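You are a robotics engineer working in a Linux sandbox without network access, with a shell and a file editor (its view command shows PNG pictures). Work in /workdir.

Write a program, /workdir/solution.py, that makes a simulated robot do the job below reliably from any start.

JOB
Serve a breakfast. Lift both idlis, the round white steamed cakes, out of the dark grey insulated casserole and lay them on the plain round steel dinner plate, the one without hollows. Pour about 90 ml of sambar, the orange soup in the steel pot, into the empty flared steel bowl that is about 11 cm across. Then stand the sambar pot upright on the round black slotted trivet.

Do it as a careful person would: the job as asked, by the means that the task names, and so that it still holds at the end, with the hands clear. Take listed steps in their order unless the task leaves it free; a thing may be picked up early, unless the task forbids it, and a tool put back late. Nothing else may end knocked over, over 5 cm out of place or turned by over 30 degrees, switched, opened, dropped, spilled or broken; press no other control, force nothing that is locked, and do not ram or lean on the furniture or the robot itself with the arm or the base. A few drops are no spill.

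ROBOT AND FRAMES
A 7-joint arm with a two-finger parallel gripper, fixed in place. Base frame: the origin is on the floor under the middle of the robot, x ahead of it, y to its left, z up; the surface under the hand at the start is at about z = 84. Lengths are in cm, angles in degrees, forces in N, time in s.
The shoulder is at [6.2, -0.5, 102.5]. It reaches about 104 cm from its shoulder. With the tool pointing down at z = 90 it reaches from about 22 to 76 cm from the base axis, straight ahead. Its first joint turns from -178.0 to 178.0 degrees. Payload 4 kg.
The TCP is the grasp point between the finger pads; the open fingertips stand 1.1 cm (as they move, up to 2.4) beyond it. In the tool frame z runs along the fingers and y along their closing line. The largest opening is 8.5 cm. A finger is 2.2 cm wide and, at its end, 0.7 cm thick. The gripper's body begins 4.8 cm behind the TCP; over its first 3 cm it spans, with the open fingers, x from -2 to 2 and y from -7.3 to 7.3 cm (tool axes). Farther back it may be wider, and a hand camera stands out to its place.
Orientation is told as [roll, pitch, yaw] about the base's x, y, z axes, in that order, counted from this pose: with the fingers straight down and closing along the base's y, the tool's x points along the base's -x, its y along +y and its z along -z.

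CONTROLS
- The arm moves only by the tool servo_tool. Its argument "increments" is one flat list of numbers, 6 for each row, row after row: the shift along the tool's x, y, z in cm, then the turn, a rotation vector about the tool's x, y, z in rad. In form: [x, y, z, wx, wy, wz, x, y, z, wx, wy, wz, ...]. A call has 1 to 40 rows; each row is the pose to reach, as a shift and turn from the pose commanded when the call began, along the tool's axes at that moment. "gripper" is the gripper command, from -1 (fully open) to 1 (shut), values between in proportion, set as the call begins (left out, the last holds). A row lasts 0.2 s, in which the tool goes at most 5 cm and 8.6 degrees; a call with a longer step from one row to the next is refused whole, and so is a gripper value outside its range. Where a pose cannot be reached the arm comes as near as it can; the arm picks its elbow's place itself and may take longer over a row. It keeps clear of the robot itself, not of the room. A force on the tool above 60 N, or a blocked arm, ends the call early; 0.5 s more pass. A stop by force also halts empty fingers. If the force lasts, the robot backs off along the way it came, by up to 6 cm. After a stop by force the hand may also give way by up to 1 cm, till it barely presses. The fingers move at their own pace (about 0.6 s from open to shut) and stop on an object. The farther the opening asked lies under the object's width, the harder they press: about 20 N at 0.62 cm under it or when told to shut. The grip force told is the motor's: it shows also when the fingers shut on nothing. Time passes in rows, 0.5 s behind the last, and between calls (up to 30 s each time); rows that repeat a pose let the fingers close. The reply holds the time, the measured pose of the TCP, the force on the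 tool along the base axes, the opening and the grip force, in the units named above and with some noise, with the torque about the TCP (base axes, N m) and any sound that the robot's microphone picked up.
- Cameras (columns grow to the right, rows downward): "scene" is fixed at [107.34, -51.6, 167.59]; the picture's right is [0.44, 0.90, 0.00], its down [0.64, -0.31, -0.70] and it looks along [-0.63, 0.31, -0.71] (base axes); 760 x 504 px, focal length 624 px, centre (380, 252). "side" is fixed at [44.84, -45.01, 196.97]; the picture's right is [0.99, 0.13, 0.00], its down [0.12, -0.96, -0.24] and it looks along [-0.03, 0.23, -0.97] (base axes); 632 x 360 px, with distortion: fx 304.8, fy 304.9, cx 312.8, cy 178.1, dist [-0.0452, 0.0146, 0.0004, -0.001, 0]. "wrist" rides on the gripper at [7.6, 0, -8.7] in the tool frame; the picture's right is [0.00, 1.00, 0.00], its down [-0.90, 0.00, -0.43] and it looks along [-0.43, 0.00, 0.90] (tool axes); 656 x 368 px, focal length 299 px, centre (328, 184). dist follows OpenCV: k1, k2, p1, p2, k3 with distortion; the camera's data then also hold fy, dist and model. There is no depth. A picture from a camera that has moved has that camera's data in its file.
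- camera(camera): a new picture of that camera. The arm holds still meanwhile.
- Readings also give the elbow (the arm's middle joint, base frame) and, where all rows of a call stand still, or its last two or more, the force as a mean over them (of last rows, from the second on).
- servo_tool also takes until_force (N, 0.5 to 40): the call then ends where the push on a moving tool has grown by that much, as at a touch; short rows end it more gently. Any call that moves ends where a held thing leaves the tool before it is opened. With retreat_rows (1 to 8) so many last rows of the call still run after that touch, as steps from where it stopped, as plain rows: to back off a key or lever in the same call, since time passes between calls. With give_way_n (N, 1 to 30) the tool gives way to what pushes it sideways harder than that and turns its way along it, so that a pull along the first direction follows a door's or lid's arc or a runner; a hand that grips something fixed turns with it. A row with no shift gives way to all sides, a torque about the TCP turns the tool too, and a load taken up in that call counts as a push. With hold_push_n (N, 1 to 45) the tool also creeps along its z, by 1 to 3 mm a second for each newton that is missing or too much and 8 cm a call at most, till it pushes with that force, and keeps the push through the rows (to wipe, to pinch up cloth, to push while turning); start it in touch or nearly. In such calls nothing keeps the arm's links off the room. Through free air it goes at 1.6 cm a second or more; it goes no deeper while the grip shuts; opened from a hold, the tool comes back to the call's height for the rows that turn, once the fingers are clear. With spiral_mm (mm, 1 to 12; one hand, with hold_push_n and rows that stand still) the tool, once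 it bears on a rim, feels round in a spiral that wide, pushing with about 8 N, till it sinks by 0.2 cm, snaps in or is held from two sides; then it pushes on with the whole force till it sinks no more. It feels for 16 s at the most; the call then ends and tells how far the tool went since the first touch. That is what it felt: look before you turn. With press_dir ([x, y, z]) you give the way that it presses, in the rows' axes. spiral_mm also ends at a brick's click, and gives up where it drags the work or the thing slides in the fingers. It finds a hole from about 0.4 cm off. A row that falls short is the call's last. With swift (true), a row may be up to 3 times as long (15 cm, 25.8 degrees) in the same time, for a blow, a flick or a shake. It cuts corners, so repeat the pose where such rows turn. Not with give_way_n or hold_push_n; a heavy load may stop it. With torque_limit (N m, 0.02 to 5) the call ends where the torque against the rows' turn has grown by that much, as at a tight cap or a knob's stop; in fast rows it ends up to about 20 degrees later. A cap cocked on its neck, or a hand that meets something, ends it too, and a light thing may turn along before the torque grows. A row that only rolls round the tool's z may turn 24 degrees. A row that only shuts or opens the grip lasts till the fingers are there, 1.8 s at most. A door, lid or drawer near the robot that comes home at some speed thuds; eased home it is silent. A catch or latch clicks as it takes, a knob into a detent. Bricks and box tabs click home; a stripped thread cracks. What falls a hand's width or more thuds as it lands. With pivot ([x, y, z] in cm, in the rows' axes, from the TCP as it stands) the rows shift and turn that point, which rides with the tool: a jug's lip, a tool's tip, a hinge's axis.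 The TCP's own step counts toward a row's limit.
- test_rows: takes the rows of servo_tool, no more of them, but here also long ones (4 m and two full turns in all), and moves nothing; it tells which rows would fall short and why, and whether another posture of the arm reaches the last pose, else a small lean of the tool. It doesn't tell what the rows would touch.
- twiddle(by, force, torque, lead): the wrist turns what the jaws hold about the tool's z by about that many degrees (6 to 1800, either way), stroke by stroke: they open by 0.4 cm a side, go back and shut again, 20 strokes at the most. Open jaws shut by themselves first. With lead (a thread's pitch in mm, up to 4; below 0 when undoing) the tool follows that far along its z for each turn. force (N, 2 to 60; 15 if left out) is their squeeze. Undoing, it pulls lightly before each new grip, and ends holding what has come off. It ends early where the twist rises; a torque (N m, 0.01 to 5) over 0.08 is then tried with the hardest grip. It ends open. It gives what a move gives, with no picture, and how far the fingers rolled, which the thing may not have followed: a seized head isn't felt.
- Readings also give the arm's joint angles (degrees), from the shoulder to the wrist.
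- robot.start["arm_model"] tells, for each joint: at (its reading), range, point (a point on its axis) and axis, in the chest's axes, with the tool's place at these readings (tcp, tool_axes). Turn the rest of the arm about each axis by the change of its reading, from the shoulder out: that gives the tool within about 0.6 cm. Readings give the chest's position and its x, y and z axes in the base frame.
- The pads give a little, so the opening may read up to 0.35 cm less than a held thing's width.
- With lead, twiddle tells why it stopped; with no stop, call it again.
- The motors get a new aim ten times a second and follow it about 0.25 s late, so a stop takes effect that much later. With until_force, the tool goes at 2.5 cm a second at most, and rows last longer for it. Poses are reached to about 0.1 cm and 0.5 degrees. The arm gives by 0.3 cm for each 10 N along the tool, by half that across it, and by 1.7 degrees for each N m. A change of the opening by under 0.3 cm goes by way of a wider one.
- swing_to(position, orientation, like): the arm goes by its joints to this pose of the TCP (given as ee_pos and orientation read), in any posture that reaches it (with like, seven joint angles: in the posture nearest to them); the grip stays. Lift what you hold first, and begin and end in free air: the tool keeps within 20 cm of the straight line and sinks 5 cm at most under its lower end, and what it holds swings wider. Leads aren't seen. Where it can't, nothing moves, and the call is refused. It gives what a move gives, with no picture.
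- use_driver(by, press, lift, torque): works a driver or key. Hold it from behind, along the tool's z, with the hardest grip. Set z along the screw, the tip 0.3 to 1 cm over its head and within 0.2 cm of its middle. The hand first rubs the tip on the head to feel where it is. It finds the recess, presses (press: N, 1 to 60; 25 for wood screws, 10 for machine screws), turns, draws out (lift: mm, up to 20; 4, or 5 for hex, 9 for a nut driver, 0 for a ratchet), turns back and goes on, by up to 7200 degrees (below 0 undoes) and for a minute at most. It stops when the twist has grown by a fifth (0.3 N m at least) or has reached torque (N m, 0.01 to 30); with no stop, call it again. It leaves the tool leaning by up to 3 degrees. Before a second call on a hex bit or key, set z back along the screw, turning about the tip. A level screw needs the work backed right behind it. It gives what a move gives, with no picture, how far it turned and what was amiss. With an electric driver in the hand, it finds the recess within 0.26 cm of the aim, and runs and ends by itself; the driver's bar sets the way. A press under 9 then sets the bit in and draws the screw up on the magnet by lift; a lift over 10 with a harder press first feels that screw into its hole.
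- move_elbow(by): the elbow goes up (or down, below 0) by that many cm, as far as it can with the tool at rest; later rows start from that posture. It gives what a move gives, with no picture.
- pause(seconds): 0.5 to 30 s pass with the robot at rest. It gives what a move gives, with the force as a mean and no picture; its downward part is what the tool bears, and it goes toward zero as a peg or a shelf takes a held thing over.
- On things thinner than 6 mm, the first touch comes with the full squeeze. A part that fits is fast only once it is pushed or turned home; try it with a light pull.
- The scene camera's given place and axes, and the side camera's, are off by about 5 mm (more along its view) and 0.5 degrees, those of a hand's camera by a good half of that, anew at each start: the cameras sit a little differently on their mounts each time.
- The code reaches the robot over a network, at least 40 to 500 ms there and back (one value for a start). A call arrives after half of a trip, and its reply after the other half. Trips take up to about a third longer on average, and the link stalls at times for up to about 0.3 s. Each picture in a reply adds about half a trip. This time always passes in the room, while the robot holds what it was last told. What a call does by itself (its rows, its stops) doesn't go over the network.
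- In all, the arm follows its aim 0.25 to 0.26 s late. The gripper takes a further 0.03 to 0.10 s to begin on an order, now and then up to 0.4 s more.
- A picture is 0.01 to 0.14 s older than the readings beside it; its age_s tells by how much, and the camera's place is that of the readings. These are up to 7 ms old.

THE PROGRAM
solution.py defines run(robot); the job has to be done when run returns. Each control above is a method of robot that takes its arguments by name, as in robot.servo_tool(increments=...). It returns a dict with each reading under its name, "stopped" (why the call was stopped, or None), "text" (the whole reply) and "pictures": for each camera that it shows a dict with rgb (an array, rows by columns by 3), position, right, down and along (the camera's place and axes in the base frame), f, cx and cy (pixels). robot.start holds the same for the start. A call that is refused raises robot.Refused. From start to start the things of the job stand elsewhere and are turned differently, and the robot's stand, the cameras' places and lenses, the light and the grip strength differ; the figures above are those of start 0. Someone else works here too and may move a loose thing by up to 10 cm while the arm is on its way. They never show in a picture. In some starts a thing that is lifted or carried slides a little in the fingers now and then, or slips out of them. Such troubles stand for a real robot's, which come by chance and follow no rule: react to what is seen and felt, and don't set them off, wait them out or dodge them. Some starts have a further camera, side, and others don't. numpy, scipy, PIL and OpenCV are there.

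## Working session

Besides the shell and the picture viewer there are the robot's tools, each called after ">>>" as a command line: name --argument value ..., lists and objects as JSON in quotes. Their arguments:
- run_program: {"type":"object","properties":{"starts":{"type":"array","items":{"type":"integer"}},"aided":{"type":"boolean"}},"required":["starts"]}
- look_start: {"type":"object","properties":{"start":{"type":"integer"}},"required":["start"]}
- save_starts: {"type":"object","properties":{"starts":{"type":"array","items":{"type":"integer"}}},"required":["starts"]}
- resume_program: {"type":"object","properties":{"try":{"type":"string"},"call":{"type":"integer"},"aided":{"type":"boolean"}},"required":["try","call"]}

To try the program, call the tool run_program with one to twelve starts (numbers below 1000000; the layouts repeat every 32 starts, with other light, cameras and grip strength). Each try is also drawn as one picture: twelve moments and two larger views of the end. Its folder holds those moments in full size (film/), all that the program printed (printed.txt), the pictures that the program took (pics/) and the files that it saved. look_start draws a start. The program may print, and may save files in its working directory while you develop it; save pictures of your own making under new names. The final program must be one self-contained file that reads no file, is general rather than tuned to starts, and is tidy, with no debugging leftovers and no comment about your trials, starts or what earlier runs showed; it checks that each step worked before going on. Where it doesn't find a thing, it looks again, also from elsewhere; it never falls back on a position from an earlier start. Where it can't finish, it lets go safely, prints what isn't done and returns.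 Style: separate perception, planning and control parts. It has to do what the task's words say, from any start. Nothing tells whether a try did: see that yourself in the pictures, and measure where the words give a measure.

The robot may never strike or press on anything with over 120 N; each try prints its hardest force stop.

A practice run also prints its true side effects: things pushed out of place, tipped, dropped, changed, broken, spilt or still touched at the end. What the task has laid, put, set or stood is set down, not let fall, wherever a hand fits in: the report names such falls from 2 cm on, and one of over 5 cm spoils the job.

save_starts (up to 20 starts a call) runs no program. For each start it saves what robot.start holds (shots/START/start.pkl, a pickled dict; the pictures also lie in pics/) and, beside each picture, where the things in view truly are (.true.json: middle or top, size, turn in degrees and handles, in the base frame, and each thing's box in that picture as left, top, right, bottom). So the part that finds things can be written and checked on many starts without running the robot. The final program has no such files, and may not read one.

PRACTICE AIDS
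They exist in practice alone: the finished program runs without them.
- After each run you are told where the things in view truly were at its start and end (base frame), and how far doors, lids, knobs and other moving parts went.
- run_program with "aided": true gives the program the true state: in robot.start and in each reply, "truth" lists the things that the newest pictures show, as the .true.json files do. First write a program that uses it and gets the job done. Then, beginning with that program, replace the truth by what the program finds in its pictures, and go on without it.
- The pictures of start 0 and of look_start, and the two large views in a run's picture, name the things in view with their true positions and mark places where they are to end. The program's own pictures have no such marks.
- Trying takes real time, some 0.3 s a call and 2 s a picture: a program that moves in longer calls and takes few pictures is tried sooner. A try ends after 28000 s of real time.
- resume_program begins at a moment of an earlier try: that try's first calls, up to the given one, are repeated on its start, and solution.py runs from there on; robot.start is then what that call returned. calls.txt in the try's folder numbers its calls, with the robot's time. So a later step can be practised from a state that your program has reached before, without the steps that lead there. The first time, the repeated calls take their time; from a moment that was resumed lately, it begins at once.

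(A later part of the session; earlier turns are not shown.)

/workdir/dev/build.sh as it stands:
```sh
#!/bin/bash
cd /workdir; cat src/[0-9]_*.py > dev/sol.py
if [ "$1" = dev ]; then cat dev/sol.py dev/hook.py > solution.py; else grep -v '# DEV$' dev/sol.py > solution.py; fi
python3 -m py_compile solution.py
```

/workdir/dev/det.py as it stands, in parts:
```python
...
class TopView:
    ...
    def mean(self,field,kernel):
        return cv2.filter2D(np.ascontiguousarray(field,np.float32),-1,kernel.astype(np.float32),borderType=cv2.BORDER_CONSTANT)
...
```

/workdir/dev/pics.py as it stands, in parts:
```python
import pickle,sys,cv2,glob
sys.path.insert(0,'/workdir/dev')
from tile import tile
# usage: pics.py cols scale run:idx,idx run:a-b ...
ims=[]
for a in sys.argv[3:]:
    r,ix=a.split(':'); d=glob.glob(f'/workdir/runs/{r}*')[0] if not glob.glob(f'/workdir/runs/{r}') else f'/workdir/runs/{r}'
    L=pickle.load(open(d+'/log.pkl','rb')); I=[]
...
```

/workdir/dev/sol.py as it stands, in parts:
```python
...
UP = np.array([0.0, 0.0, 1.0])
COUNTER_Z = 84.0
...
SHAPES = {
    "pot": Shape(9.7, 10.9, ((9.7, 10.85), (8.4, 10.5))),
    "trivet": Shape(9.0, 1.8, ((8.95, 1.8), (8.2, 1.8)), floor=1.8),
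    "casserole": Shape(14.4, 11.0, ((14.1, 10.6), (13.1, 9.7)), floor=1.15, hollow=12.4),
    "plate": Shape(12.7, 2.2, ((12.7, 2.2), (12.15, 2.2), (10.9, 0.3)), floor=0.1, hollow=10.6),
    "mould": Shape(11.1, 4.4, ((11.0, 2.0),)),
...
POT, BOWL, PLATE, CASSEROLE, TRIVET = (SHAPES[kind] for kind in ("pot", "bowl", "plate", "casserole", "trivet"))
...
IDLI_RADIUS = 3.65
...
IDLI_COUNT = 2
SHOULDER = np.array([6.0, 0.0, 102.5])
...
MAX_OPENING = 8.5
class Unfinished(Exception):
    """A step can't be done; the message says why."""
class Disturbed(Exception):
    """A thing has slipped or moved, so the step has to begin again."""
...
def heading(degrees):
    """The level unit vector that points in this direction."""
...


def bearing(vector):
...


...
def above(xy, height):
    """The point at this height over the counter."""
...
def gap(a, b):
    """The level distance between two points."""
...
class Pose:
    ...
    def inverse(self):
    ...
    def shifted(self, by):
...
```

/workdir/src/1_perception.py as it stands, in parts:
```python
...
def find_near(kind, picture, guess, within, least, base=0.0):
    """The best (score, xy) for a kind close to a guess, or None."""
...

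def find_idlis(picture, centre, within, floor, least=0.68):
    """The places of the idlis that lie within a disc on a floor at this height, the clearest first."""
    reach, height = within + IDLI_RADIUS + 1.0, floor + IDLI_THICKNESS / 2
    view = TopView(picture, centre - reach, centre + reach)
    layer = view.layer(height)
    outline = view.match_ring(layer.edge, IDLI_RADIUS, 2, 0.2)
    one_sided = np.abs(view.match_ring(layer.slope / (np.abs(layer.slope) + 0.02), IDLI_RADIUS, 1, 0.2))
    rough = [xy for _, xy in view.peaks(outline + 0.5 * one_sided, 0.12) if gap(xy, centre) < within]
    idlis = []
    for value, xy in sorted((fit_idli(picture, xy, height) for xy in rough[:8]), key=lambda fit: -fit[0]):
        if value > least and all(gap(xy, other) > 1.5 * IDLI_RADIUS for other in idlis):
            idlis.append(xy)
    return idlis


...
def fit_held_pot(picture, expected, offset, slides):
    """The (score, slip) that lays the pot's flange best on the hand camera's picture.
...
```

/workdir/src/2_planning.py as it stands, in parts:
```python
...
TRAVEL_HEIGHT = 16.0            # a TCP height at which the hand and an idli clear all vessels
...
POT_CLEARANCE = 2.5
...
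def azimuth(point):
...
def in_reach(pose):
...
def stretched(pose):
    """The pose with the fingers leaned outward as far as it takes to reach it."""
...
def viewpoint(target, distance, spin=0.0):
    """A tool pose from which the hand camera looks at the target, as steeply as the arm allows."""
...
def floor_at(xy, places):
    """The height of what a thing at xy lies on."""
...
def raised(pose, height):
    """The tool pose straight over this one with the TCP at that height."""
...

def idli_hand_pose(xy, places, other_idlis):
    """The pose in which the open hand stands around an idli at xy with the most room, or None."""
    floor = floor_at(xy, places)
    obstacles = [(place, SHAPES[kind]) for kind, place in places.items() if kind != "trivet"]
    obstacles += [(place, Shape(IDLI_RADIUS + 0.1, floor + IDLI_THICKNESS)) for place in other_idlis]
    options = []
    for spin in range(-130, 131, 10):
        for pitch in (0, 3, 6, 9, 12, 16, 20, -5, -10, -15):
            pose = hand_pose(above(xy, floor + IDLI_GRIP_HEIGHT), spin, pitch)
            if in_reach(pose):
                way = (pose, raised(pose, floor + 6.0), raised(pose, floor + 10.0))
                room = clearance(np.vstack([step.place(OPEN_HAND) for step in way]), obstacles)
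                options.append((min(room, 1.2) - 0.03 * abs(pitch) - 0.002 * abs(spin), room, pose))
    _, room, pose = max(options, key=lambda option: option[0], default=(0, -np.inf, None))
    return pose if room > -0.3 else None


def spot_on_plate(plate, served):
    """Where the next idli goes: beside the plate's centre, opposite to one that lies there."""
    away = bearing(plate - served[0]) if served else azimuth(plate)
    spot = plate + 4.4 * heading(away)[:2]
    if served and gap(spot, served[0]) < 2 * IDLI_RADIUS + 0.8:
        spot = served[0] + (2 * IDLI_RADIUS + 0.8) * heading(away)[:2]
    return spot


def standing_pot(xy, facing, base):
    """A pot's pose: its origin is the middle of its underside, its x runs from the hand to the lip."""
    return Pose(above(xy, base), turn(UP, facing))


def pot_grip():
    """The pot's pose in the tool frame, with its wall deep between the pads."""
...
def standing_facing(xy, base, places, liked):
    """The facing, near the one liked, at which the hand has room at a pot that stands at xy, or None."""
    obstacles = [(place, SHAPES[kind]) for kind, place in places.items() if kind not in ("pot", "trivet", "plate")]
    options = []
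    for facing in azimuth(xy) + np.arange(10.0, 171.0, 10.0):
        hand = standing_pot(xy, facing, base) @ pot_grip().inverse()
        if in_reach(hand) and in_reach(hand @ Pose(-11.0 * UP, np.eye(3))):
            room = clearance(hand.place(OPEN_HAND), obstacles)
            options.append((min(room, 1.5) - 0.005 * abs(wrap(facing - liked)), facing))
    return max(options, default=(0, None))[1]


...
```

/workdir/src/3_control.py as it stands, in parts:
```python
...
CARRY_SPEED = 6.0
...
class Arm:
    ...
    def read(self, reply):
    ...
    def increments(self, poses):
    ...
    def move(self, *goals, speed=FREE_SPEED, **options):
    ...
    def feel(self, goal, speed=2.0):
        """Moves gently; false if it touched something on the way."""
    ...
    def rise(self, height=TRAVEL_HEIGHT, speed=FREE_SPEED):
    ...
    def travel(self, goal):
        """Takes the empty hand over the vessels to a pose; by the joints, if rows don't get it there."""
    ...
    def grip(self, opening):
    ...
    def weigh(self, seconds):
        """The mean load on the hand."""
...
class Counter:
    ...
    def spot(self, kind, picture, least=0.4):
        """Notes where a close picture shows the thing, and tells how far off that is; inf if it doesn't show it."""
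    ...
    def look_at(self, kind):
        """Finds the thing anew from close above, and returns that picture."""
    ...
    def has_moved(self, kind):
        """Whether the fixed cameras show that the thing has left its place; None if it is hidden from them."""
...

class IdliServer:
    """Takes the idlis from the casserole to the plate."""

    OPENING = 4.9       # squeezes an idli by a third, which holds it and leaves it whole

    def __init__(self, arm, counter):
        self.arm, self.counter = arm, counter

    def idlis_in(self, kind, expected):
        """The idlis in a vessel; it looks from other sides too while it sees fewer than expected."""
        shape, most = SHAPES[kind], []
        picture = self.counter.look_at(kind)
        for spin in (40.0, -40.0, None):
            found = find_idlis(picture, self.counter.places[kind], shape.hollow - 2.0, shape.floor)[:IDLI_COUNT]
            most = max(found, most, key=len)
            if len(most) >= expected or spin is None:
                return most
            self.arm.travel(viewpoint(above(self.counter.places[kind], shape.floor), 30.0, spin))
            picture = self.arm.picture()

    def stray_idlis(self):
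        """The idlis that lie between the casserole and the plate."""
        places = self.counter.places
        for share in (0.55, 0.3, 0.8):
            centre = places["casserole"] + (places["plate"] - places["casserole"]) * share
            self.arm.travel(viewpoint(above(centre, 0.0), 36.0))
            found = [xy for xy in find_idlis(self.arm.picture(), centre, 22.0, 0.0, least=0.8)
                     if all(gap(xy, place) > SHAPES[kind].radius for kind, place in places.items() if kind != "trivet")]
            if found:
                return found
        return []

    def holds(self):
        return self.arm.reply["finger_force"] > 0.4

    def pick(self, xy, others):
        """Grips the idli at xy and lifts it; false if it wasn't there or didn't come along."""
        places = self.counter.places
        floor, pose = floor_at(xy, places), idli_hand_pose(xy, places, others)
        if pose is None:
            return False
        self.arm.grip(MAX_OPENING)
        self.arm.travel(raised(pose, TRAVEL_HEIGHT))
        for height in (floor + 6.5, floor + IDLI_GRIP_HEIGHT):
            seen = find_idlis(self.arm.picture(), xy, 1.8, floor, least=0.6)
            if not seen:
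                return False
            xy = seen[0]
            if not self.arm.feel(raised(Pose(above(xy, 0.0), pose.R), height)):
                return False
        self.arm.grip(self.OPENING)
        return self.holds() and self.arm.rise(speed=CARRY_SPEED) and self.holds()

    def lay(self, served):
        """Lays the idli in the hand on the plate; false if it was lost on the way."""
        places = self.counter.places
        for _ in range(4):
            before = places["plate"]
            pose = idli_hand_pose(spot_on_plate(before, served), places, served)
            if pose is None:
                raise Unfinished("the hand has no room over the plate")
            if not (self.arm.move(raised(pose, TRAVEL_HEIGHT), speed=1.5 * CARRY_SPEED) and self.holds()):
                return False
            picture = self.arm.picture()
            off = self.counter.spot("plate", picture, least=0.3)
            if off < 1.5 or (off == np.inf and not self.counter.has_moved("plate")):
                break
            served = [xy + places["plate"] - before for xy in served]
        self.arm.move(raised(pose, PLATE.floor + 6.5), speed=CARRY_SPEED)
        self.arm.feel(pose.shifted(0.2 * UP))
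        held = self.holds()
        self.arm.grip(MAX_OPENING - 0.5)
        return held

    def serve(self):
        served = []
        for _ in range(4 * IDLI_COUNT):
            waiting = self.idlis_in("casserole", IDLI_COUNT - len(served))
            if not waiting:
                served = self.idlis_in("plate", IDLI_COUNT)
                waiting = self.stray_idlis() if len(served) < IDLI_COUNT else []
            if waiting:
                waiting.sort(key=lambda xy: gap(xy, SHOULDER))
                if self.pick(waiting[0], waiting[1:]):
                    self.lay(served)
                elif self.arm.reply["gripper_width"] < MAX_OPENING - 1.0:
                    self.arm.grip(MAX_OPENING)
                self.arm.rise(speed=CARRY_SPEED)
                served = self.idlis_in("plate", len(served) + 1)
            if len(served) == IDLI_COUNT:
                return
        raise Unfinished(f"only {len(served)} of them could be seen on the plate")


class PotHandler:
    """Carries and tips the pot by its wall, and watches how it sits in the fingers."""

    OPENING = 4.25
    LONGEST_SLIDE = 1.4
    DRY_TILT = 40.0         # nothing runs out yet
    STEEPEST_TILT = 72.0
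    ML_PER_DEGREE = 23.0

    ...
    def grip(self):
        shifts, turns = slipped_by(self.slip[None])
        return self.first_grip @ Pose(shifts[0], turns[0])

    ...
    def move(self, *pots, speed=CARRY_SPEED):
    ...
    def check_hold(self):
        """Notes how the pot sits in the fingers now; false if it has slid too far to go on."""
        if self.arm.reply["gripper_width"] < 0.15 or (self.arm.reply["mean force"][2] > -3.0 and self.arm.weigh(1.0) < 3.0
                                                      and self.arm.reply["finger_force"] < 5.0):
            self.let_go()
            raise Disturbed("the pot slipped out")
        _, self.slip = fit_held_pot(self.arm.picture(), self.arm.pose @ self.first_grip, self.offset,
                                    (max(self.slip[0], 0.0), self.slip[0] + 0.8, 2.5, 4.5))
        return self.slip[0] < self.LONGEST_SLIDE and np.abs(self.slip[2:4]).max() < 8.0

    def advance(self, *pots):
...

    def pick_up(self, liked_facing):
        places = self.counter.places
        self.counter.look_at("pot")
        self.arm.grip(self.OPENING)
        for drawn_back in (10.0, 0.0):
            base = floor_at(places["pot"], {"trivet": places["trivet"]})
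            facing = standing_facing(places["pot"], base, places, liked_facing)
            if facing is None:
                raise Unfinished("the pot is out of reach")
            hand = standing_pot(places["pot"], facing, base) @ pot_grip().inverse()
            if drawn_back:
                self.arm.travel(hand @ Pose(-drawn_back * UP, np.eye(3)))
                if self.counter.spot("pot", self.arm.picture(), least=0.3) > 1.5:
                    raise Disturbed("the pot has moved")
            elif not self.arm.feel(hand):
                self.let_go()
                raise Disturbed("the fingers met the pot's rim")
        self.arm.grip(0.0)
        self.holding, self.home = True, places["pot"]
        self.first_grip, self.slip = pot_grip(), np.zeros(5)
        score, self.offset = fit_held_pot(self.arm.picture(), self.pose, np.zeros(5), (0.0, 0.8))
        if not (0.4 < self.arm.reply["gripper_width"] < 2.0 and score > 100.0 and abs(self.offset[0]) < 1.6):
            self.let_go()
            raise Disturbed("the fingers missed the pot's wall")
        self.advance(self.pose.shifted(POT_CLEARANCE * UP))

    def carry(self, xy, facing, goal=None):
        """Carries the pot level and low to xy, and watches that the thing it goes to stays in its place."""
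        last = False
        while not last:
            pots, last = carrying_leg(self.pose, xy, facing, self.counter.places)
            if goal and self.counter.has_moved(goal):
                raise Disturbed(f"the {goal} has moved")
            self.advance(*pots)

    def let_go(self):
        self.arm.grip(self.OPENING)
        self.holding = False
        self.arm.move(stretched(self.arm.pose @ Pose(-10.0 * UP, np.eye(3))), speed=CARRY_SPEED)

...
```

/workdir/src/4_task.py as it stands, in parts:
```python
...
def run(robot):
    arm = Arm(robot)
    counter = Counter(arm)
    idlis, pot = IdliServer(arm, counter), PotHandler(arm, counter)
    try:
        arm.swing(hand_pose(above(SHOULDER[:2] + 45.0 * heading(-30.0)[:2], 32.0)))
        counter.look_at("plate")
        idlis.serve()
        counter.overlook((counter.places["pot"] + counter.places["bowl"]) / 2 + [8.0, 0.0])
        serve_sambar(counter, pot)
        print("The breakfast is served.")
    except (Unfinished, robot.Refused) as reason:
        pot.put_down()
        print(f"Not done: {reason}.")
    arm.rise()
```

```bash
cd /workdir; python3 - <<'E'
s=open('src/1_perception.py').read()
s=s.replace("least=0.68):","least=0.72):")
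open('src/1_perception.py','w').write(s)
s=open('src/2_planning.py').read()
old=s[s.index("def spot_on_plate("):s.index("def standing_pot(")]
new='''def spot_on_plate(plate, taken):
    """Where the next idli goes: beside the plate's centre, opposite to one that lies there."""
    if not taken:
        return plate + 4.3 * heading(azimuth(plate))[:2]
    out = np.clip(2 * IDLI_RADIUS + 1.0 - gap(plate, taken[0]), 4.0, PLATE.hollow - IDLI_RADIUS - 0.3)
    return plate + out * heading(bearing(plate - taken[0]))[:2]


'''
s=s.replace(old,new); open('src/2_planning.py','w').write(s)
s=open('src/3_control.py').read()
old=s[s.index("class IdliServer:"):s.index("class PotHandler:")]
new='''class IdliServer:
    """Takes the idlis from the casserole to the plate."""

    OPENING = 5.0       # squeezes an idli enough to hold it, and leaves it whole
    ON_PLATE = PLATE.hollow - IDLI_RADIUS + 0.3

    def __init__(self, arm, counter):
        self.arm, self.counter, self.places = arm, counter, counter.places
        self.laid = []      # the places of the idlis on the plate, from its centre

    def idlis_in(self, kind, within, expected):
        """The idlis in a vessel; it looks from other sides too while it sees fewer than expected."""
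        floor, most = SHAPES[kind].floor, []
        picture = self.counter.look_at(kind)
        for spin in (40.0, -40.0, None):
            most = max(find_idlis(picture, self.places[kind], within, floor)[:IDLI_COUNT], most, key=len)
            if len(most) >= expected or spin is None:
                return most
            self.arm.travel(viewpoint(above(self.places[kind], floor), 30.0, spin))
            picture = self.arm.picture()

    def stray_idlis(self):
        """The idlis that lie about on the way from the casserole to the plate."""
        casserole, plate = self.places["casserole"], self.places["plate"]
        for share, spin in ((0.6, 0.0), (0.9, 30.0), (0.4, -30.0)):
            centre = casserole + (plate - casserole) * share
            self.arm.travel(viewpoint(above(centre, 0.0), 36.0, spin))
            found = [xy for xy in find_idlis(self.arm.picture(), centre, 20.0, 0.0, least=0.78)
                     if gap(xy, plate) > self.ON_PLATE and all(gap(xy, place) > SHAPES[kind].radius
                     for kind, place in self.places.items() if kind not in ("plate", "trivet"))]
            if found:
                return found
        return []

    def holds(self):
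        """Whether the fingers press on something; a weak reading is repeated."""
        forces = [self.arm.reply["finger_force"]]
        while np.mean(forces) < 0.7 and len(forces) < 5:
            self.arm.weigh(0.5)
            forces.append(self.arm.reply["finger_force"])
        return np.mean(forces) > 0.4

    def pick(self, xy, others):
        """Grips the idli at xy and lifts it; false if it wasn't there or didn't come along."""
        floor, pose = floor_at(xy, self.places), idli_hand_pose(xy, self.places, others)
        if pose is None:
            return False
        self.arm.travel(raised(pose, TRAVEL_HEIGHT))
        self.arm.grip(MAX_OPENING)
        for height in (floor + 6.5, pose.p[2] - COUNTER_Z):
            seen = find_idlis(self.arm.picture(), xy, 1.8, floor, least=0.65)
            if not (seen and self.arm.feel(raised(Pose(above(seen[0], 0.0), pose.R), height))):
                return False
        self.arm.grip(self.OPENING)
        return self.holds() and self.arm.rise(speed=CARRY_SPEED) and self.holds()

    def lay(self):
        """Lays the idli in the hand on the plate, unless it is lost on the way."""
        for _ in range(4):
            plate = self.places["plate"]
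            taken = [plate + offset for offset in self.laid[-1:]]
            pose = idli_hand_pose(spot_on_plate(plate, taken), self.places, taken)
            if pose is None:
                raise Unfinished("the hand has no room over the plate")
            if not (self.arm.move(raised(pose, TRAVEL_HEIGHT), speed=1.5 * CARRY_SPEED) and self.holds()):
                return
            off = self.counter.spot("plate", self.arm.picture(), least=0.3)
            if off < 1.2 or (off == np.inf and not self.counter.has_moved("plate")):
                break
        self.arm.move(raised(pose, PLATE.floor + 7.0), speed=CARRY_SPEED)
        self.arm.feel(pose.shifted(0.15 * UP))
        if self.holds():
            self.laid.append(pose.p[:2] - self.places["plate"])

    def let_go(self):
        if self.arm.reply["gripper_width"] < MAX_OPENING - 1.0:
            self.arm.grip(MAX_OPENING - 0.5)
        self.arm.rise(speed=CARRY_SPEED)

    def serve(self):
        self.counter.look_at("plate")
        for _ in range(4 * IDLI_COUNT):
            missing = max(IDLI_COUNT - len(self.laid), 1)
            waiting = self.idlis_in("casserole", CASSEROLE.hollow - 2.5, missing) or self.stray_idlis()
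            if not waiting:
                break
            waiting.sort(key=lambda xy: gap(xy, SHOULDER))
            if self.pick(waiting[0], waiting[1:]):
                self.lay()
            self.let_go()
            seen = self.idlis_in("plate", self.ON_PLATE, len(self.laid))
            if len(seen) == IDLI_COUNT:
                return
            if len(seen) >= len(self.laid):
                self.laid = [xy - self.places["plate"] for xy in seen]
        if waiting or len(self.laid) < IDLI_COUNT:
            raise Unfinished("an idli is missing from the plate")


'''
s=s.replace(old,new); open('src/3_control.py','w').write(s)
s=open('src/4_task.py').read()
s=s.replace('''        counter.look_at("plate")\n''','')
open('src/4_task.py','w').write(s)
E
dev/build.sh dev
```

```text
(no output)
```

>>> run_program --starts '[0,22]' --aided true

```text
start 0: the program ran to its end; ended at 176 s after 56 calls; force stops 0; side effects: sambar pot is still touched; picture: runs/016_start0/film.png
truly, at the start (base frame, cm): idli middle [70.9, -24.6, 86.5]; steel plate top [41.4, -58.0, 84.1], turned 86.0 degrees; idli middle [70.7, -33.5, 86.5]; sambar pot middle [49.9, 4.3, 89.4], turned 94.0 degrees; flared coffee bowl middle [51.5, 31.7, 86.7], turned 25.0 degrees; trivet top [37.1, -19.6, 85.8], turned 5.0 degrees
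truly, at the end (base frame, cm): idli middle [43.7, -61.9, 85.6]; steel plate top [41.4, -58.0, 84.1], turned 86.0 degrees; idli middle [39.3, -53.9, 85.6]; sambar pot middle [49.3, 4.3, 92.0], turned 98.0 degrees; flared coffee bowl middle [51.5, 31.7, 86.7], turned 25.0 degrees; trivet top [37.1, -19.6, 85.8], turned 5.0 degrees; trivet middle [37.1, -19.6, 84.9], turned 5.0 degrees; small idli plate middle [74.6, -2.1, 86.2], turned -90.0 degrees; insulated casserole middle [70.7, -29.2, 89.5], turned -90.0 degrees
soup seen 0.0 weighed 0.0
CRASH Traceback (most recent call last):
  File "solution.py", line 1099, in run
  File "solution.py", line 1032, in run
  File "solution.py", line 1016, in serve_sambar
  File "solution.py", line 965, in pour
  File "solution.py", line 636, in reaches
KeyError: 'would fall short'

start 22: the program ran to its end; ended at 166 s after 57 calls; force stops 0; side effects: sambar pot is still touched; picture: runs/016_start22/film.png
truly, at the start (base frame, cm): idli middle [65.9, -24.6, 86.5]; steel plate top [33.9, -53.4, 84.1], turned 102.0 degrees; idli middle [65.7, -33.5, 86.5]; sambar pot middle [37.5, 2.4, 89.4], turned -99.0 degrees; flared coffee bowl middle [53.5, 26.5, 86.7], turned -165.0 degrees; trivet top [36.0, -19.0, 85.8], turned -90.0 degrees; trivet middle [36.0, -19.0, 84.9], turned -90.0 degrees; steel plate middle [33.9, -53.4, 85.1], turned 102.0 degrees
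truly, at the end (base frame, cm): idli middle [36.3, -57.6, 85.6]; steel plate top [33.9, -53.4, 84.1], turned 102.0 degrees; idli middle [32.5, -50.2, 85.6]; sambar pot middle [36.4, 1.6, 91.7], turned -93.0 degrees; flared coffee bowl middle [53.5, 26.5, 86.7], turned -165.0 degrees; trivet top [36.0, -19.0, 85.8], turned -90.0 degrees; trivet middle [36.0, -19.0, 84.9], turned -90.0 degrees; small idli plate middle [69.6, -2.1, 86.2], turned -90.0 degrees; insulated casserole middle [65.7, -29.1, 89.5], turned -90.0 degrees
soup seen 0.0 weighed 0.0
CRASH Traceback (most recent call last):
  File "solution.py", line 1099, in run
  File "solution.py", line 1032, in run
  File "solution.py", line 1016, in serve_sambar
  File "solution.py", line 965, in pour
  File "solution.py", line 636, in reaches
KeyError: 'would fall short'
```

```bash
cd /workdir; wc -l solution.py; tail -42 runs/016_start0/trace.txt | cut -c1-260; tail -32 runs/016_start22/trace.txt | cut -c1-260; grep -rn "fall short" runs/*/printed.txt runs/*/solution.py | head -5 | cut -c1-400; python3 dev/pics.py 4 .7 016_start22:0-15
```

```text
1103 solution.py
#43 pic12 wrist picture<look_at<serve_sambar
    near trivet 13.0 (0.0,) (0.67, [37.06, -19.64], 'err', [-0.04, -0.04])
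#44 t150.8 move<travel<look_at<serve_sambar [49.8, 30.23, 100.5] [0.2, 21.9, -145.4] F0.09 w8.05 g0.1 q[15, 21, -27, 96, 16, 44, -13] 
#45 pic13 wrist picture<look_at<serve_sambar
    near bowl 13.0 (0.0,) (0.96, [51.55, 31.68], 'err', [0.05, -0.02])
soup seen 0.0 weighed 0.0
#46 t155.4 move<travel<look_at<pick_up<serve_sambar [47.69, 3.94, 109.1] [-0.2, 22.1, -174.3] F0.1 w8.05 g0.1 q[-11, 0, -16, 103, -1, 56, 1] 
#47 pic14 wrist picture<look_at<pick_up<serve_sambar
    near pot 13.0 (0.0,) (0.96, [49.94, 4.22], 'err', [0.04, -0.08])
    near pot 13.0 (1.8,) (0.61, [50.8, 4.54], 'err', [0.9, 0.24])
#48 t158.4 grip<pick_up<serve_sambar [47.69, 3.94, 109.09] [-0.2, 22.1, -174.3] F0.03 w4.25 g0.1 q[-11, 0, -16, 103, -1, 56, 1] 
#49 t161.0 move<travel<pick_up<serve_sambar [49.1, -5.67, 100.41] [-10.8, -0.1, 175.3] F-0.16 w4.25 g0.0 q[-23, 21, -11, 90, -7, 71, 10] 
#50 pic15 wrist picture<pick_up<serve_sambar
    near pot 13.0 (0.0,) (0.76, [49.98, 4.26], 'err', [0.08, -0.04])
    near pot 13.0 (1.8,) (0.37, [50.82, 3.42], 'err', [0.92, -0.88])
#51 t169.0 move<feel<pick_up<serve_sambar [49.43, -3.91, 90.6] [-11.1, 0.0, 175.4] F0.33 w4.25 g0.0 q[-21, 28, -11, 100, -7, 54, 11] 
#52 t170.6 grip<pick_up<serve_sambar [49.46, -3.9, 90.62] [-10.1, 0.0, 175.4] F-0.07 w1.2 g16.5 q[-20, 27, -11, 100, -6, 54, 10] 
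#53 pic16 wrist picture<pick_up<serve_sambar
    fit 367 [ 0.16 -0.1   0.51  1.19  6.46]
#54 t173.7 move<move<advance<pick_up<serve_sambar [49.42, -3.87, 93.02] [-10.9, 0.1, 175.4] F-8.81 w1.2 g17.3 q[-21, 26, -11, 98, -7, 58, 10] 
#55 pic17 wrist picture<check_hold<outer<advance<pick_up<serve_sambar
    fit 420 [-0.01 -0.05 -0.32  0.29 -0.  ]
    hold True [-0.01 -0.05 -0.32  0.29 -0.  ] tilt 0.6 true tilt 1 err [ 0.8 -0.1 -0.2]
#56 test_rows 'every row is in reach'
CRASH Traceback (most recent call last):
  File "solution.py", line 1099, in run
    try: _plain_run(_SPY)
         ~~~~~~~~~~^^^^^^
  File "solution.py", line 1032, in run
    serve_sambar(counter, pot)
    ~~~~~~~~~~~~^^^^^^^^^^^^^^
  File "solution.py", line 1016, in serve_sambar
    pot.pour(facings)
    ~~~~~~~~^^^^^^^^^
  File "solution.py", line 965, in pour
    if self.arm.reaches([self.hand_for(pouring_pose(places, facing, tilt)) for tilt in (0, 20, 40, 58)]):
       ~~~~~~~~~~~~~~~~^^^^^^^^^^^^^^^^^^^^^^^^^^^^^^^^^^^^^^^^^^^^^^^^^^^^^^^^^^^^^^^^^^^^^^^^^^^^^^^^^
  File "solution.py", line 636, in reaches
    return not self.robot.test_rows(increments=self.increments(poses))["would fall short"]
               ~~~~~~~~~~~~~~~~~~~~~~~~~~~~~~~~~~~~~~~~~~~~~~~~~~~~~~~^^^^^^^^^^^^^^^^^^^^
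KeyError: 'would fall short'

#49 t149.9 grip<pick_up<serve_sambar [36.32, 2.57, 109.26] [0.1, 21.9, -174.8] F0.0 w4.23 g0.0 q[-6, -17, -7, 115, -4, 60, 6] 
#50 t152.5 move<travel<pick_up<serve_sambar [34.41, -7.05, 100.4] [-10.8, -0.1, 164.5] F-0.01 w4.23 g0.1 q[-16, 2, 10, 114, -12, 67, 15] 
#51 pic15 wrist picture<pick_up<serve_sambar
    near pot 13.0 (0.0,) (0.51, [37.28, 1.43], 'err', [-0.22, -0.97])
    near pot 13.0 (1.8,) (0.3, [37.7, 0.76], 'err', [0.2, -1.64])
#52 t159.9 move<feel<pick_up<serve_sambar [34.89, -6.39, 90.64] [-10.9, 0.2, 162.6] F0.04 w4.29 g0.0 q[-17, 11, 9, 126, -17, 46, 20] 
#53 t161.5 grip<pick_up<serve_sambar [35.02, -6.39, 90.84] [-10.3, 0.4, 162.6] F5.03 w1.06 g24.6 q[-16, 10, 9, 126, -16, 46, 19] 
#54 pic16 wrist picture<pick_up<serve_sambar
    fit 386 [ 1.08  0.27  0.24  0.07 10.53]
#55 t164.1 move<move<advance<pick_up<serve_sambar [34.81, -6.44, 93.06] [-10.9, 0.2, 162.8] F-9.07 w1.06 g24.7 q[-16, 8, 9, 123, -16, 51, 18] 
#56 pic17 wrist picture<check_hold<outer<advance<pick_up<serve_sambar
    fit 423 [ 0.06 -0.03 -0.75  0.09 -0.65]
    hold True [ 0.06 -0.03 -0.75  0.09 -0.65] tilt 1.0 true tilt 1 err [ 0.9 -0.3  0.1]
#57 test_rows 'every row is in reach'
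CRASH Traceback (most recent call last):
  File "solution.py", line 1099, in run
    try: _plain_run(_SPY)
         ~~~~~~~~~~^^^^^^
  File "solution.py", line 1032, in run
    serve_sambar(counter, pot)
    ~~~~~~~~~~~~^^^^^^^^^^^^^^
  File "solution.py", line 1016, in serve_sambar
    pot.pour(facings)
    ~~~~~~~~^^^^^^^^^
  File "solution.py", line 965, in pour
    if self.arm.reaches([self.hand_for(pouring_pose(places, facing, tilt)) for tilt in (0, 20, 40, 58)]):
       ~~~~~~~~~~~~~~~~^^^^^^^^^^^^^^^^^^^^^^^^^^^^^^^^^^^^^^^^^^^^^^^^^^^^^^^^^^^^^^^^^^^^^^^^^^^^^^^^^
  File "solution.py", line 636, in reaches
    return not self.robot.test_rows(increments=self.increments(poses))["would fall short"]
               ~~~~~~~~~~~~~~~~~~~~~~~~~~~~~~~~~~~~~~~~~~~~~~~~~~~~~~~^^^^^^^^^^^^^^^^^^^^
KeyError: 'would fall short'

runs/004_start0/printed.txt:27:{'stopped': None, 'text': 'would fall short: row 1 (row 1: joint 6, 7 at its end (1 is at the shoulder); short by 28.6 cm and 3.0 degrees; no clear posture reaches the last pose from here; it does with the tool turned by [0.0, -30.0, 0.0] degrees about the base axes)', 'would fall short': 'row 1 (row 1: joint 6, 7 at its end (1 is at the shoulder); short by 28.6 cm a
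runs/016_start0/printed.txt:8:KeyError: 'would fall short'
runs/016_start22/printed.txt:8:KeyError: 'would fall short'
runs/015_start0/solution.py:634:        return not self.robot.test_rows(increments=self.increments(poses))["would fall short"]
runs/016_start0/solution.py:636:        return not self.robot.test_rows(increments=self.increments(poses))["would fall short"]
```

View /workdir/dev/t.jpg

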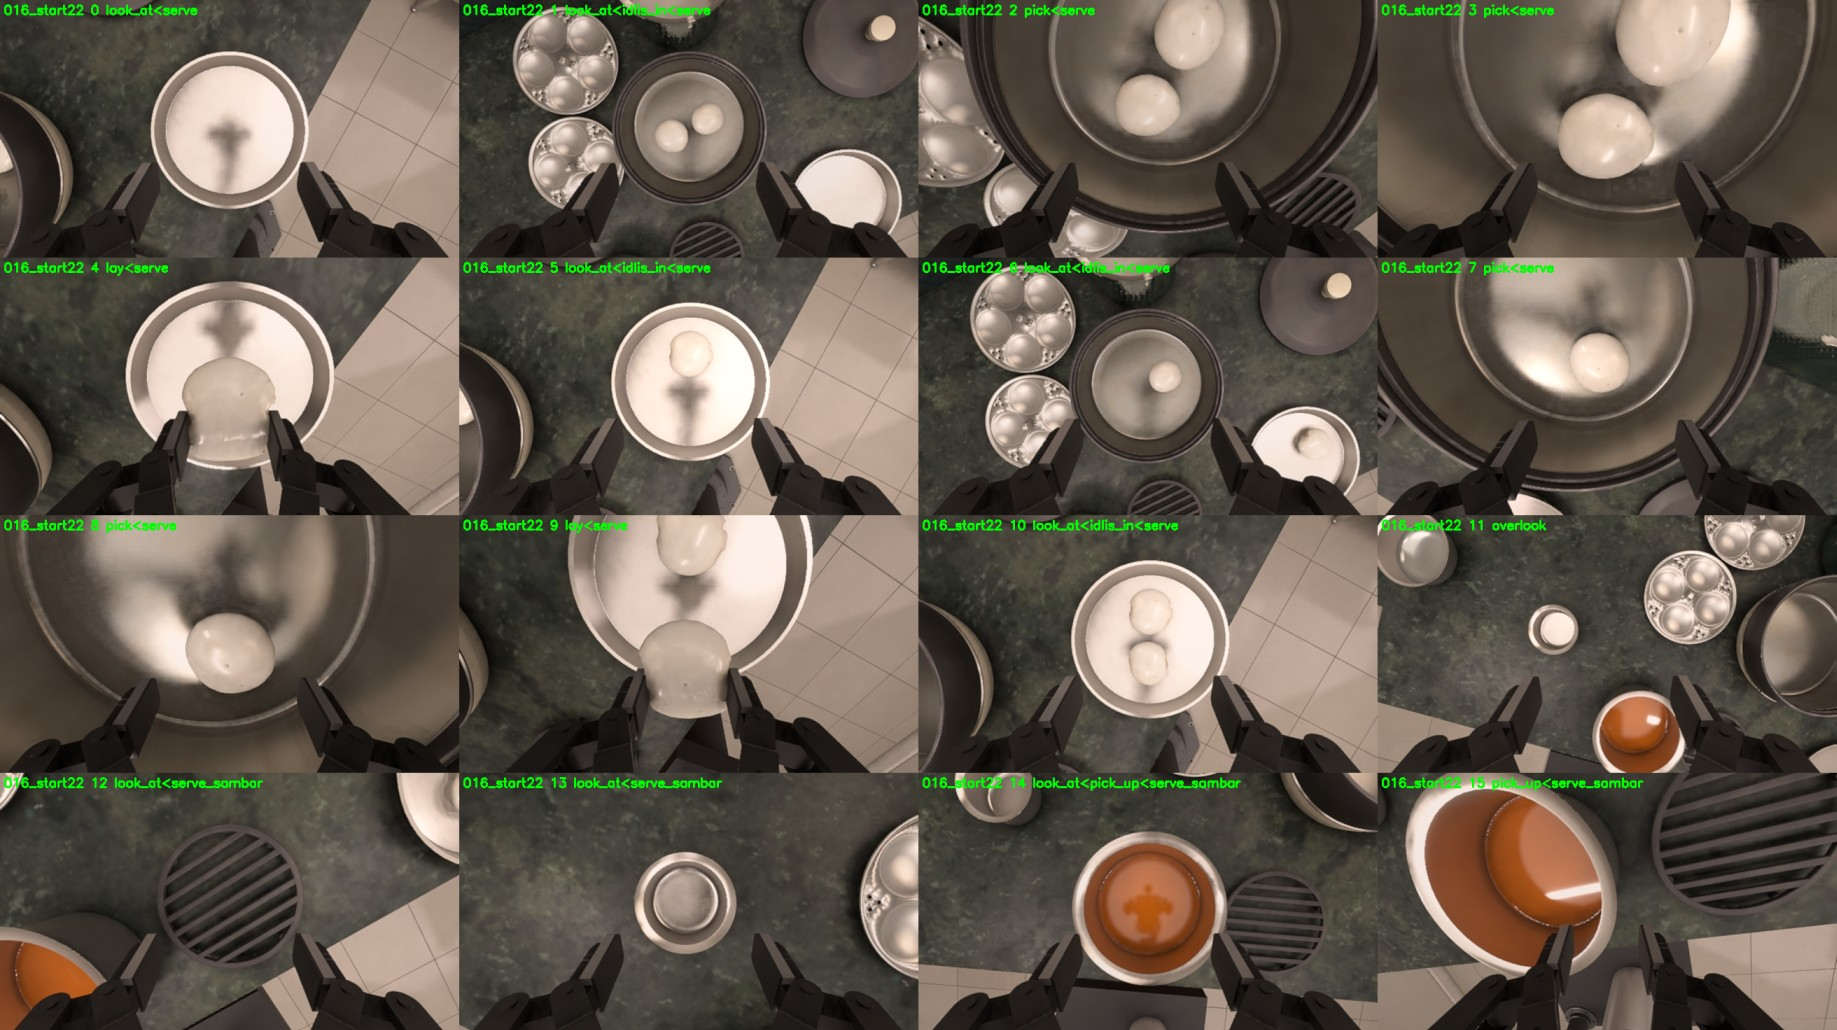

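```bash
cd /workdir; python3 - <<'E'
s=open('src/3_control.py').read()
s=s.replace('''return not self.robot.test_rows(increments=self.increments(poses))["would fall short"]''','''return not self.robot.test_rows(increments=self.increments(poses)).get("would fall short")''')
old=s[s.index("    def pick_up(self, liked_facing):"):s.index("    def carry(self, xy, facing, goal=None):")]
new='''    def pick_up(self, liked_facing):
        """Grips the pot's wall from above and lifts it a little."""
        self.counter.look_at("pot")
        xy = self.places["pot"]
        base = floor_at(xy, {"trivet": self.places["trivet"]})
        facing = standing_facing(xy, base, self.places, liked_facing)
        if facing is None:
            raise Unfinished("the pot is out of reach")
        hand = standing_pot(xy, facing, base) @ pot_grip().inverse()
        self.arm.travel(drawn_back(hand))
        self.arm.grip(self.OPENING)
        if not find_near("pot", self.arm.picture(), xy, 1.8, 0.3, base):
            raise Disturbed("the pot has moved")
        if not self.arm.feel(hand):
            self.let_go()
            raise Disturbed("the fingers met the pot's rim")
        self.arm.grip(0.0)
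        self.holding, self.home = True, xy
        score, seen = fit_held_pot(self.arm.picture(), self.arm.pose @ pot_grip(), np.zeros(5), (0.0, 0.8))
        if not (0.4 < self.arm.reply["gripper_width"] < 2.0 and score > 100.0 and abs(seen[0]) < 1.6):
            self.let_go()
            raise Disturbed("the fingers missed the pot's wall")
        # The pot still stands level, so only the twist is real; the rest is the camera's own error.
        self.slip = seen * [0.0, 0.0, 0.0, 0.0, 0.8]
        self.first_slip, self.first_seen = self.slip, seen
        self.advance(self.pose.shifted(POT_CLEARANCE * UP))

'''
s=s.replace(old,new)
s=s.replace('''        self.arm, self.counter = arm, counter
        self.holding = False
        self.home = None            # where it was last picked up
        self.first_grip = None      # the pot's pose in the tool frame as the fingers shut
        self.offset = np.zeros(5)   # the slip that the hand camera showed then
        self.slip = np.zeros(5)
''','''        self.arm, self.counter, self.places = arm, counter, counter.places
        self.holding = False
        self.home = None            # where it was last picked up
        self.slip = np.zeros(5)     # how it sits in the fingers, as slipped_by counts it
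        self.first_slip = None      # the same as the fingers shut
        self.first_seen = None      # what the hand camera showed of that
''')
s=s.replace("return self.first_grip @ Pose(shifts[0], turns[0])","return pot_grip() @ Pose(shifts[0], turns[0])")
s=s.replace('''        _, self.slip = fit_held_pot(self.arm.picture(), self.arm.pose @ self.first_grip, self.offset,
                                    (max(self.slip[0], 0.0), self.slip[0] + 0.8, 2.5, 4.5))
''','''        slides = (max(self.slip[0], 0.0), self.slip[0] + 0.8, 2.5, 4.5)
        _, change = fit_held_pot(self.arm.picture(), self.arm.pose @ pot_grip(), self.first_seen, slides)
        self.slip = self.first_slip + change
''')
s=s.replace("self.arm.move(stretched(self.arm.pose @ Pose(-10.0 * UP, np.eye(3))), speed=CARRY_SPEED)","self.arm.move(stretched(drawn_back(self.arm.pose)), speed=CARRY_SPEED)")
a,b=s.split("class PotHandler:")
b=b.replace("self.counter.places","self.places")
s=a+"class PotHandler:"+b
open('src/3_control.py','w').write(s)
s=open('src/2_planning.py').read()
s=s.replace('''def idli_hand_pose(''','''def drawn_back(pose):
    """The tool pose drawn back along the fingers, till they are clear of the pot."""
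    return pose.shifted(-10.0 * pose.R[:, 2])


def idli_hand_pose(''')
s=s.replace("in_reach(hand @ Pose(-11.0 * UP, np.eye(3)))","in_reach(drawn_back(hand))")
open('src/2_planning.py','w').write(s)
E
dev/build.sh dev
```

```text
(no output)
```

>>> run_program --starts '[0,22,10,23]' --aided true

```text
start 0: the program ran to its end; ended at 408 s after 122 calls; force stops 0; side effects: none; picture: runs/017_start0/film.png
truly, at the start (base frame, cm): idli middle [70.9, -24.6, 86.5]; steel plate top [41.4, -58.0, 84.1], turned 86.0 degrees; idli middle [70.7, -33.5, 86.5]; sambar pot middle [49.9, 4.3, 89.4], turned 94.0 degrees; flared coffee bowl middle [51.5, 31.7, 86.7], turned 25.0 degrees; trivet top [37.1, -19.6, 85.8], turned 5.0 degrees
truly, at the end (base frame, cm): idli middle [43.7, -61.8, 85.6]; steel plate top [41.4, -58.0, 84.1], turned 86.0 degrees; idli middle [39.2, -54.0, 85.6]; sambar pot middle [36.9, -19.6, 91.2], turned 67.0 degrees; flared coffee bowl middle [51.5, 31.7, 86.7], turned 25.0 degrees; trivet top [37.1, -19.6, 85.8], turned 5.0 degrees; trivet middle [37.1, -19.6, 84.9], turned 5.0 degrees; insulated casserole middle [70.7, -29.1, 89.5], turned -90.0 degrees
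soup seen 0.0 weighed 0.0
soup seen 167.26339904561974 weighed 93.62409525993286
The breakfast is served.

start 22: the program ran to its end; ended at 414 s after 129 calls; force stops 0; side effects: none; picture: runs/017_start22/film.png
truly, at the start (base frame, cm): idli middle [65.9, -24.6, 86.5]; steel plate top [33.9, -53.4, 84.1], turned 102.0 degrees; idli middle [65.7, -33.5, 86.5]; sambar pot middle [37.5, 2.4, 89.4], turned -99.0 degrees; flared coffee bowl middle [53.5, 26.5, 86.7], turned -165.0 degrees; trivet top [36.0, -19.0, 85.8], turned -90.0 degrees; trivet middle [36.0, -19.0, 84.9], turned -90.0 degrees; steel plate middle [33.9, -53.4, 85.1], turned 102.0 degrees
truly, at the end (base frame, cm): idli middle [36.3, -57.6, 85.6]; steel plate top [33.9, -53.4, 84.1], turned 102.0 degrees; idli middle [32.4, -50.2, 85.6]; sambar pot middle [36.7, -19.3, 91.2], turned -115.0 degrees; flared coffee bowl middle [53.5, 26.5, 86.7], turned -165.0 degrees; trivet top [36.0, -19.0, 85.8], turned -90.0 degrees; trivet middle [36.0, -19.0, 84.9], turned -90.0 degrees; insulated casserole middle [65.7, -29.1, 89.5], turned -90.0 degrees; steel plate middle [33.9, -53.4, 85.1], turned 102.0 degrees
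truly, parts that move: top drawer slides from 0 (shut) to 465 (open) mm: 0 at the start, 0 to 0 on the way, 0 at the end
soup seen 0.0 weighed 0.0
soup seen 161.0701856693952 weighed 93.12236593244768
The breakfast is served.

start 10: the program ran to its end; ended at 499 s after 137 calls; force stops 0; side effects: none; picture: runs/017_start10/film.png
truly, at the start (base frame, cm): idli middle [65.9, -24.6, 86.5]; steel plate top [33.7, -48.2, 84.1], turned -87.0 degrees; idli middle [65.7, -33.5, 86.5]; sambar pot middle [37.2, 9.9, 89.4], turned -153.0 degrees; flared coffee bowl middle [59.6, 19.7, 86.7], turned 76.0 degrees; trivet top [36.0, -19.0, 85.8], turned -90.0 degrees; trivet middle [36.0, -19.0, 84.9], turned -90.0 degrees; steel plate middle [33.7, -48.2, 85.1], turned -87.0 degrees; insulated casserole middle [65.7, -29.1, 89.5], turned -90.0 degrees
truly, at the end (base frame, cm): idli middle [36.4, -51.7, 85.6]; steel plate top [33.7, -48.2, 84.1], turned -87.0 degrees; idli middle [31.8, -44.6, 85.6]; sambar pot middle [36.7, -18.9, 91.2], turned -173.0 degrees; flared coffee bowl middle [59.6, 19.7, 86.7], turned 76.0 degrees; trivet top [36.0, -19.0, 85.8], turned -90.0 degrees; trivet middle [36.0, -19.0, 84.9], turned -90.0 degrees; steel plate middle [33.7, -48.2, 85.1], turned -87.0 degrees; insulated casserole middle [65.7, -29.1, 89.5], turned -90.0 degrees
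soup seen 0.0 weighed 0.0
soup seen 161.0701856693952 weighed 87.70129485046279
The breakfast is served.

start 23: the program ran to its end; ended at 500 s after 132 calls; force stops 0; side effects: none; picture: runs/017_start23/film.png
truly, at the start (base frame, cm): idli middle [70.9, -19.6, 86.5]; steel plate top [39.0, -37.1, 84.1], turned 0.0 degrees; idli middle [70.7, -28.5, 86.5]; sambar pot middle [46.2, 11.3, 89.4], turned 178.0 degrees; flared coffee bowl middle [64.1, 31.0, 86.7], turned 34.0 degrees; trivet top [41.0, -14.0, 85.8], turned -90.0 degrees; trivet middle [41.0, -14.0, 84.9], turned -90.0 degrees; steel plate middle [39.0, -37.1, 85.1], turned 0.0 degrees; insulated casserole middle [70.7, -24.1, 89.5], turned -90.0 degrees
truly, at the end (base frame, cm): idli middle [41.5, -40.6, 85.6]; steel plate top [39.0, -37.1, 84.1], turned 0.0 degrees; idli middle [36.4, -34.4, 85.6]; sambar pot middle [41.0, -14.4, 91.2], turned 147.0 degrees; flared coffee bowl middle [64.1, 31.0, 86.7], turned 34.0 degrees; trivet top [41.0, -14.0, 85.8], turned -90.0 degrees; trivet middle [41.0, -14.0, 84.9], turned -90.0 degrees; steel plate middle [39.0, -37.1, 85.1], turned 0.0 degrees; insulated casserole middle [70.7, -24.1, 89.5], turned -90.0 degrees
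soup seen 0.0 weighed 0.0
soup seen 164.78228744557222 weighed 87.63363451306252
The breakfast is served.
```

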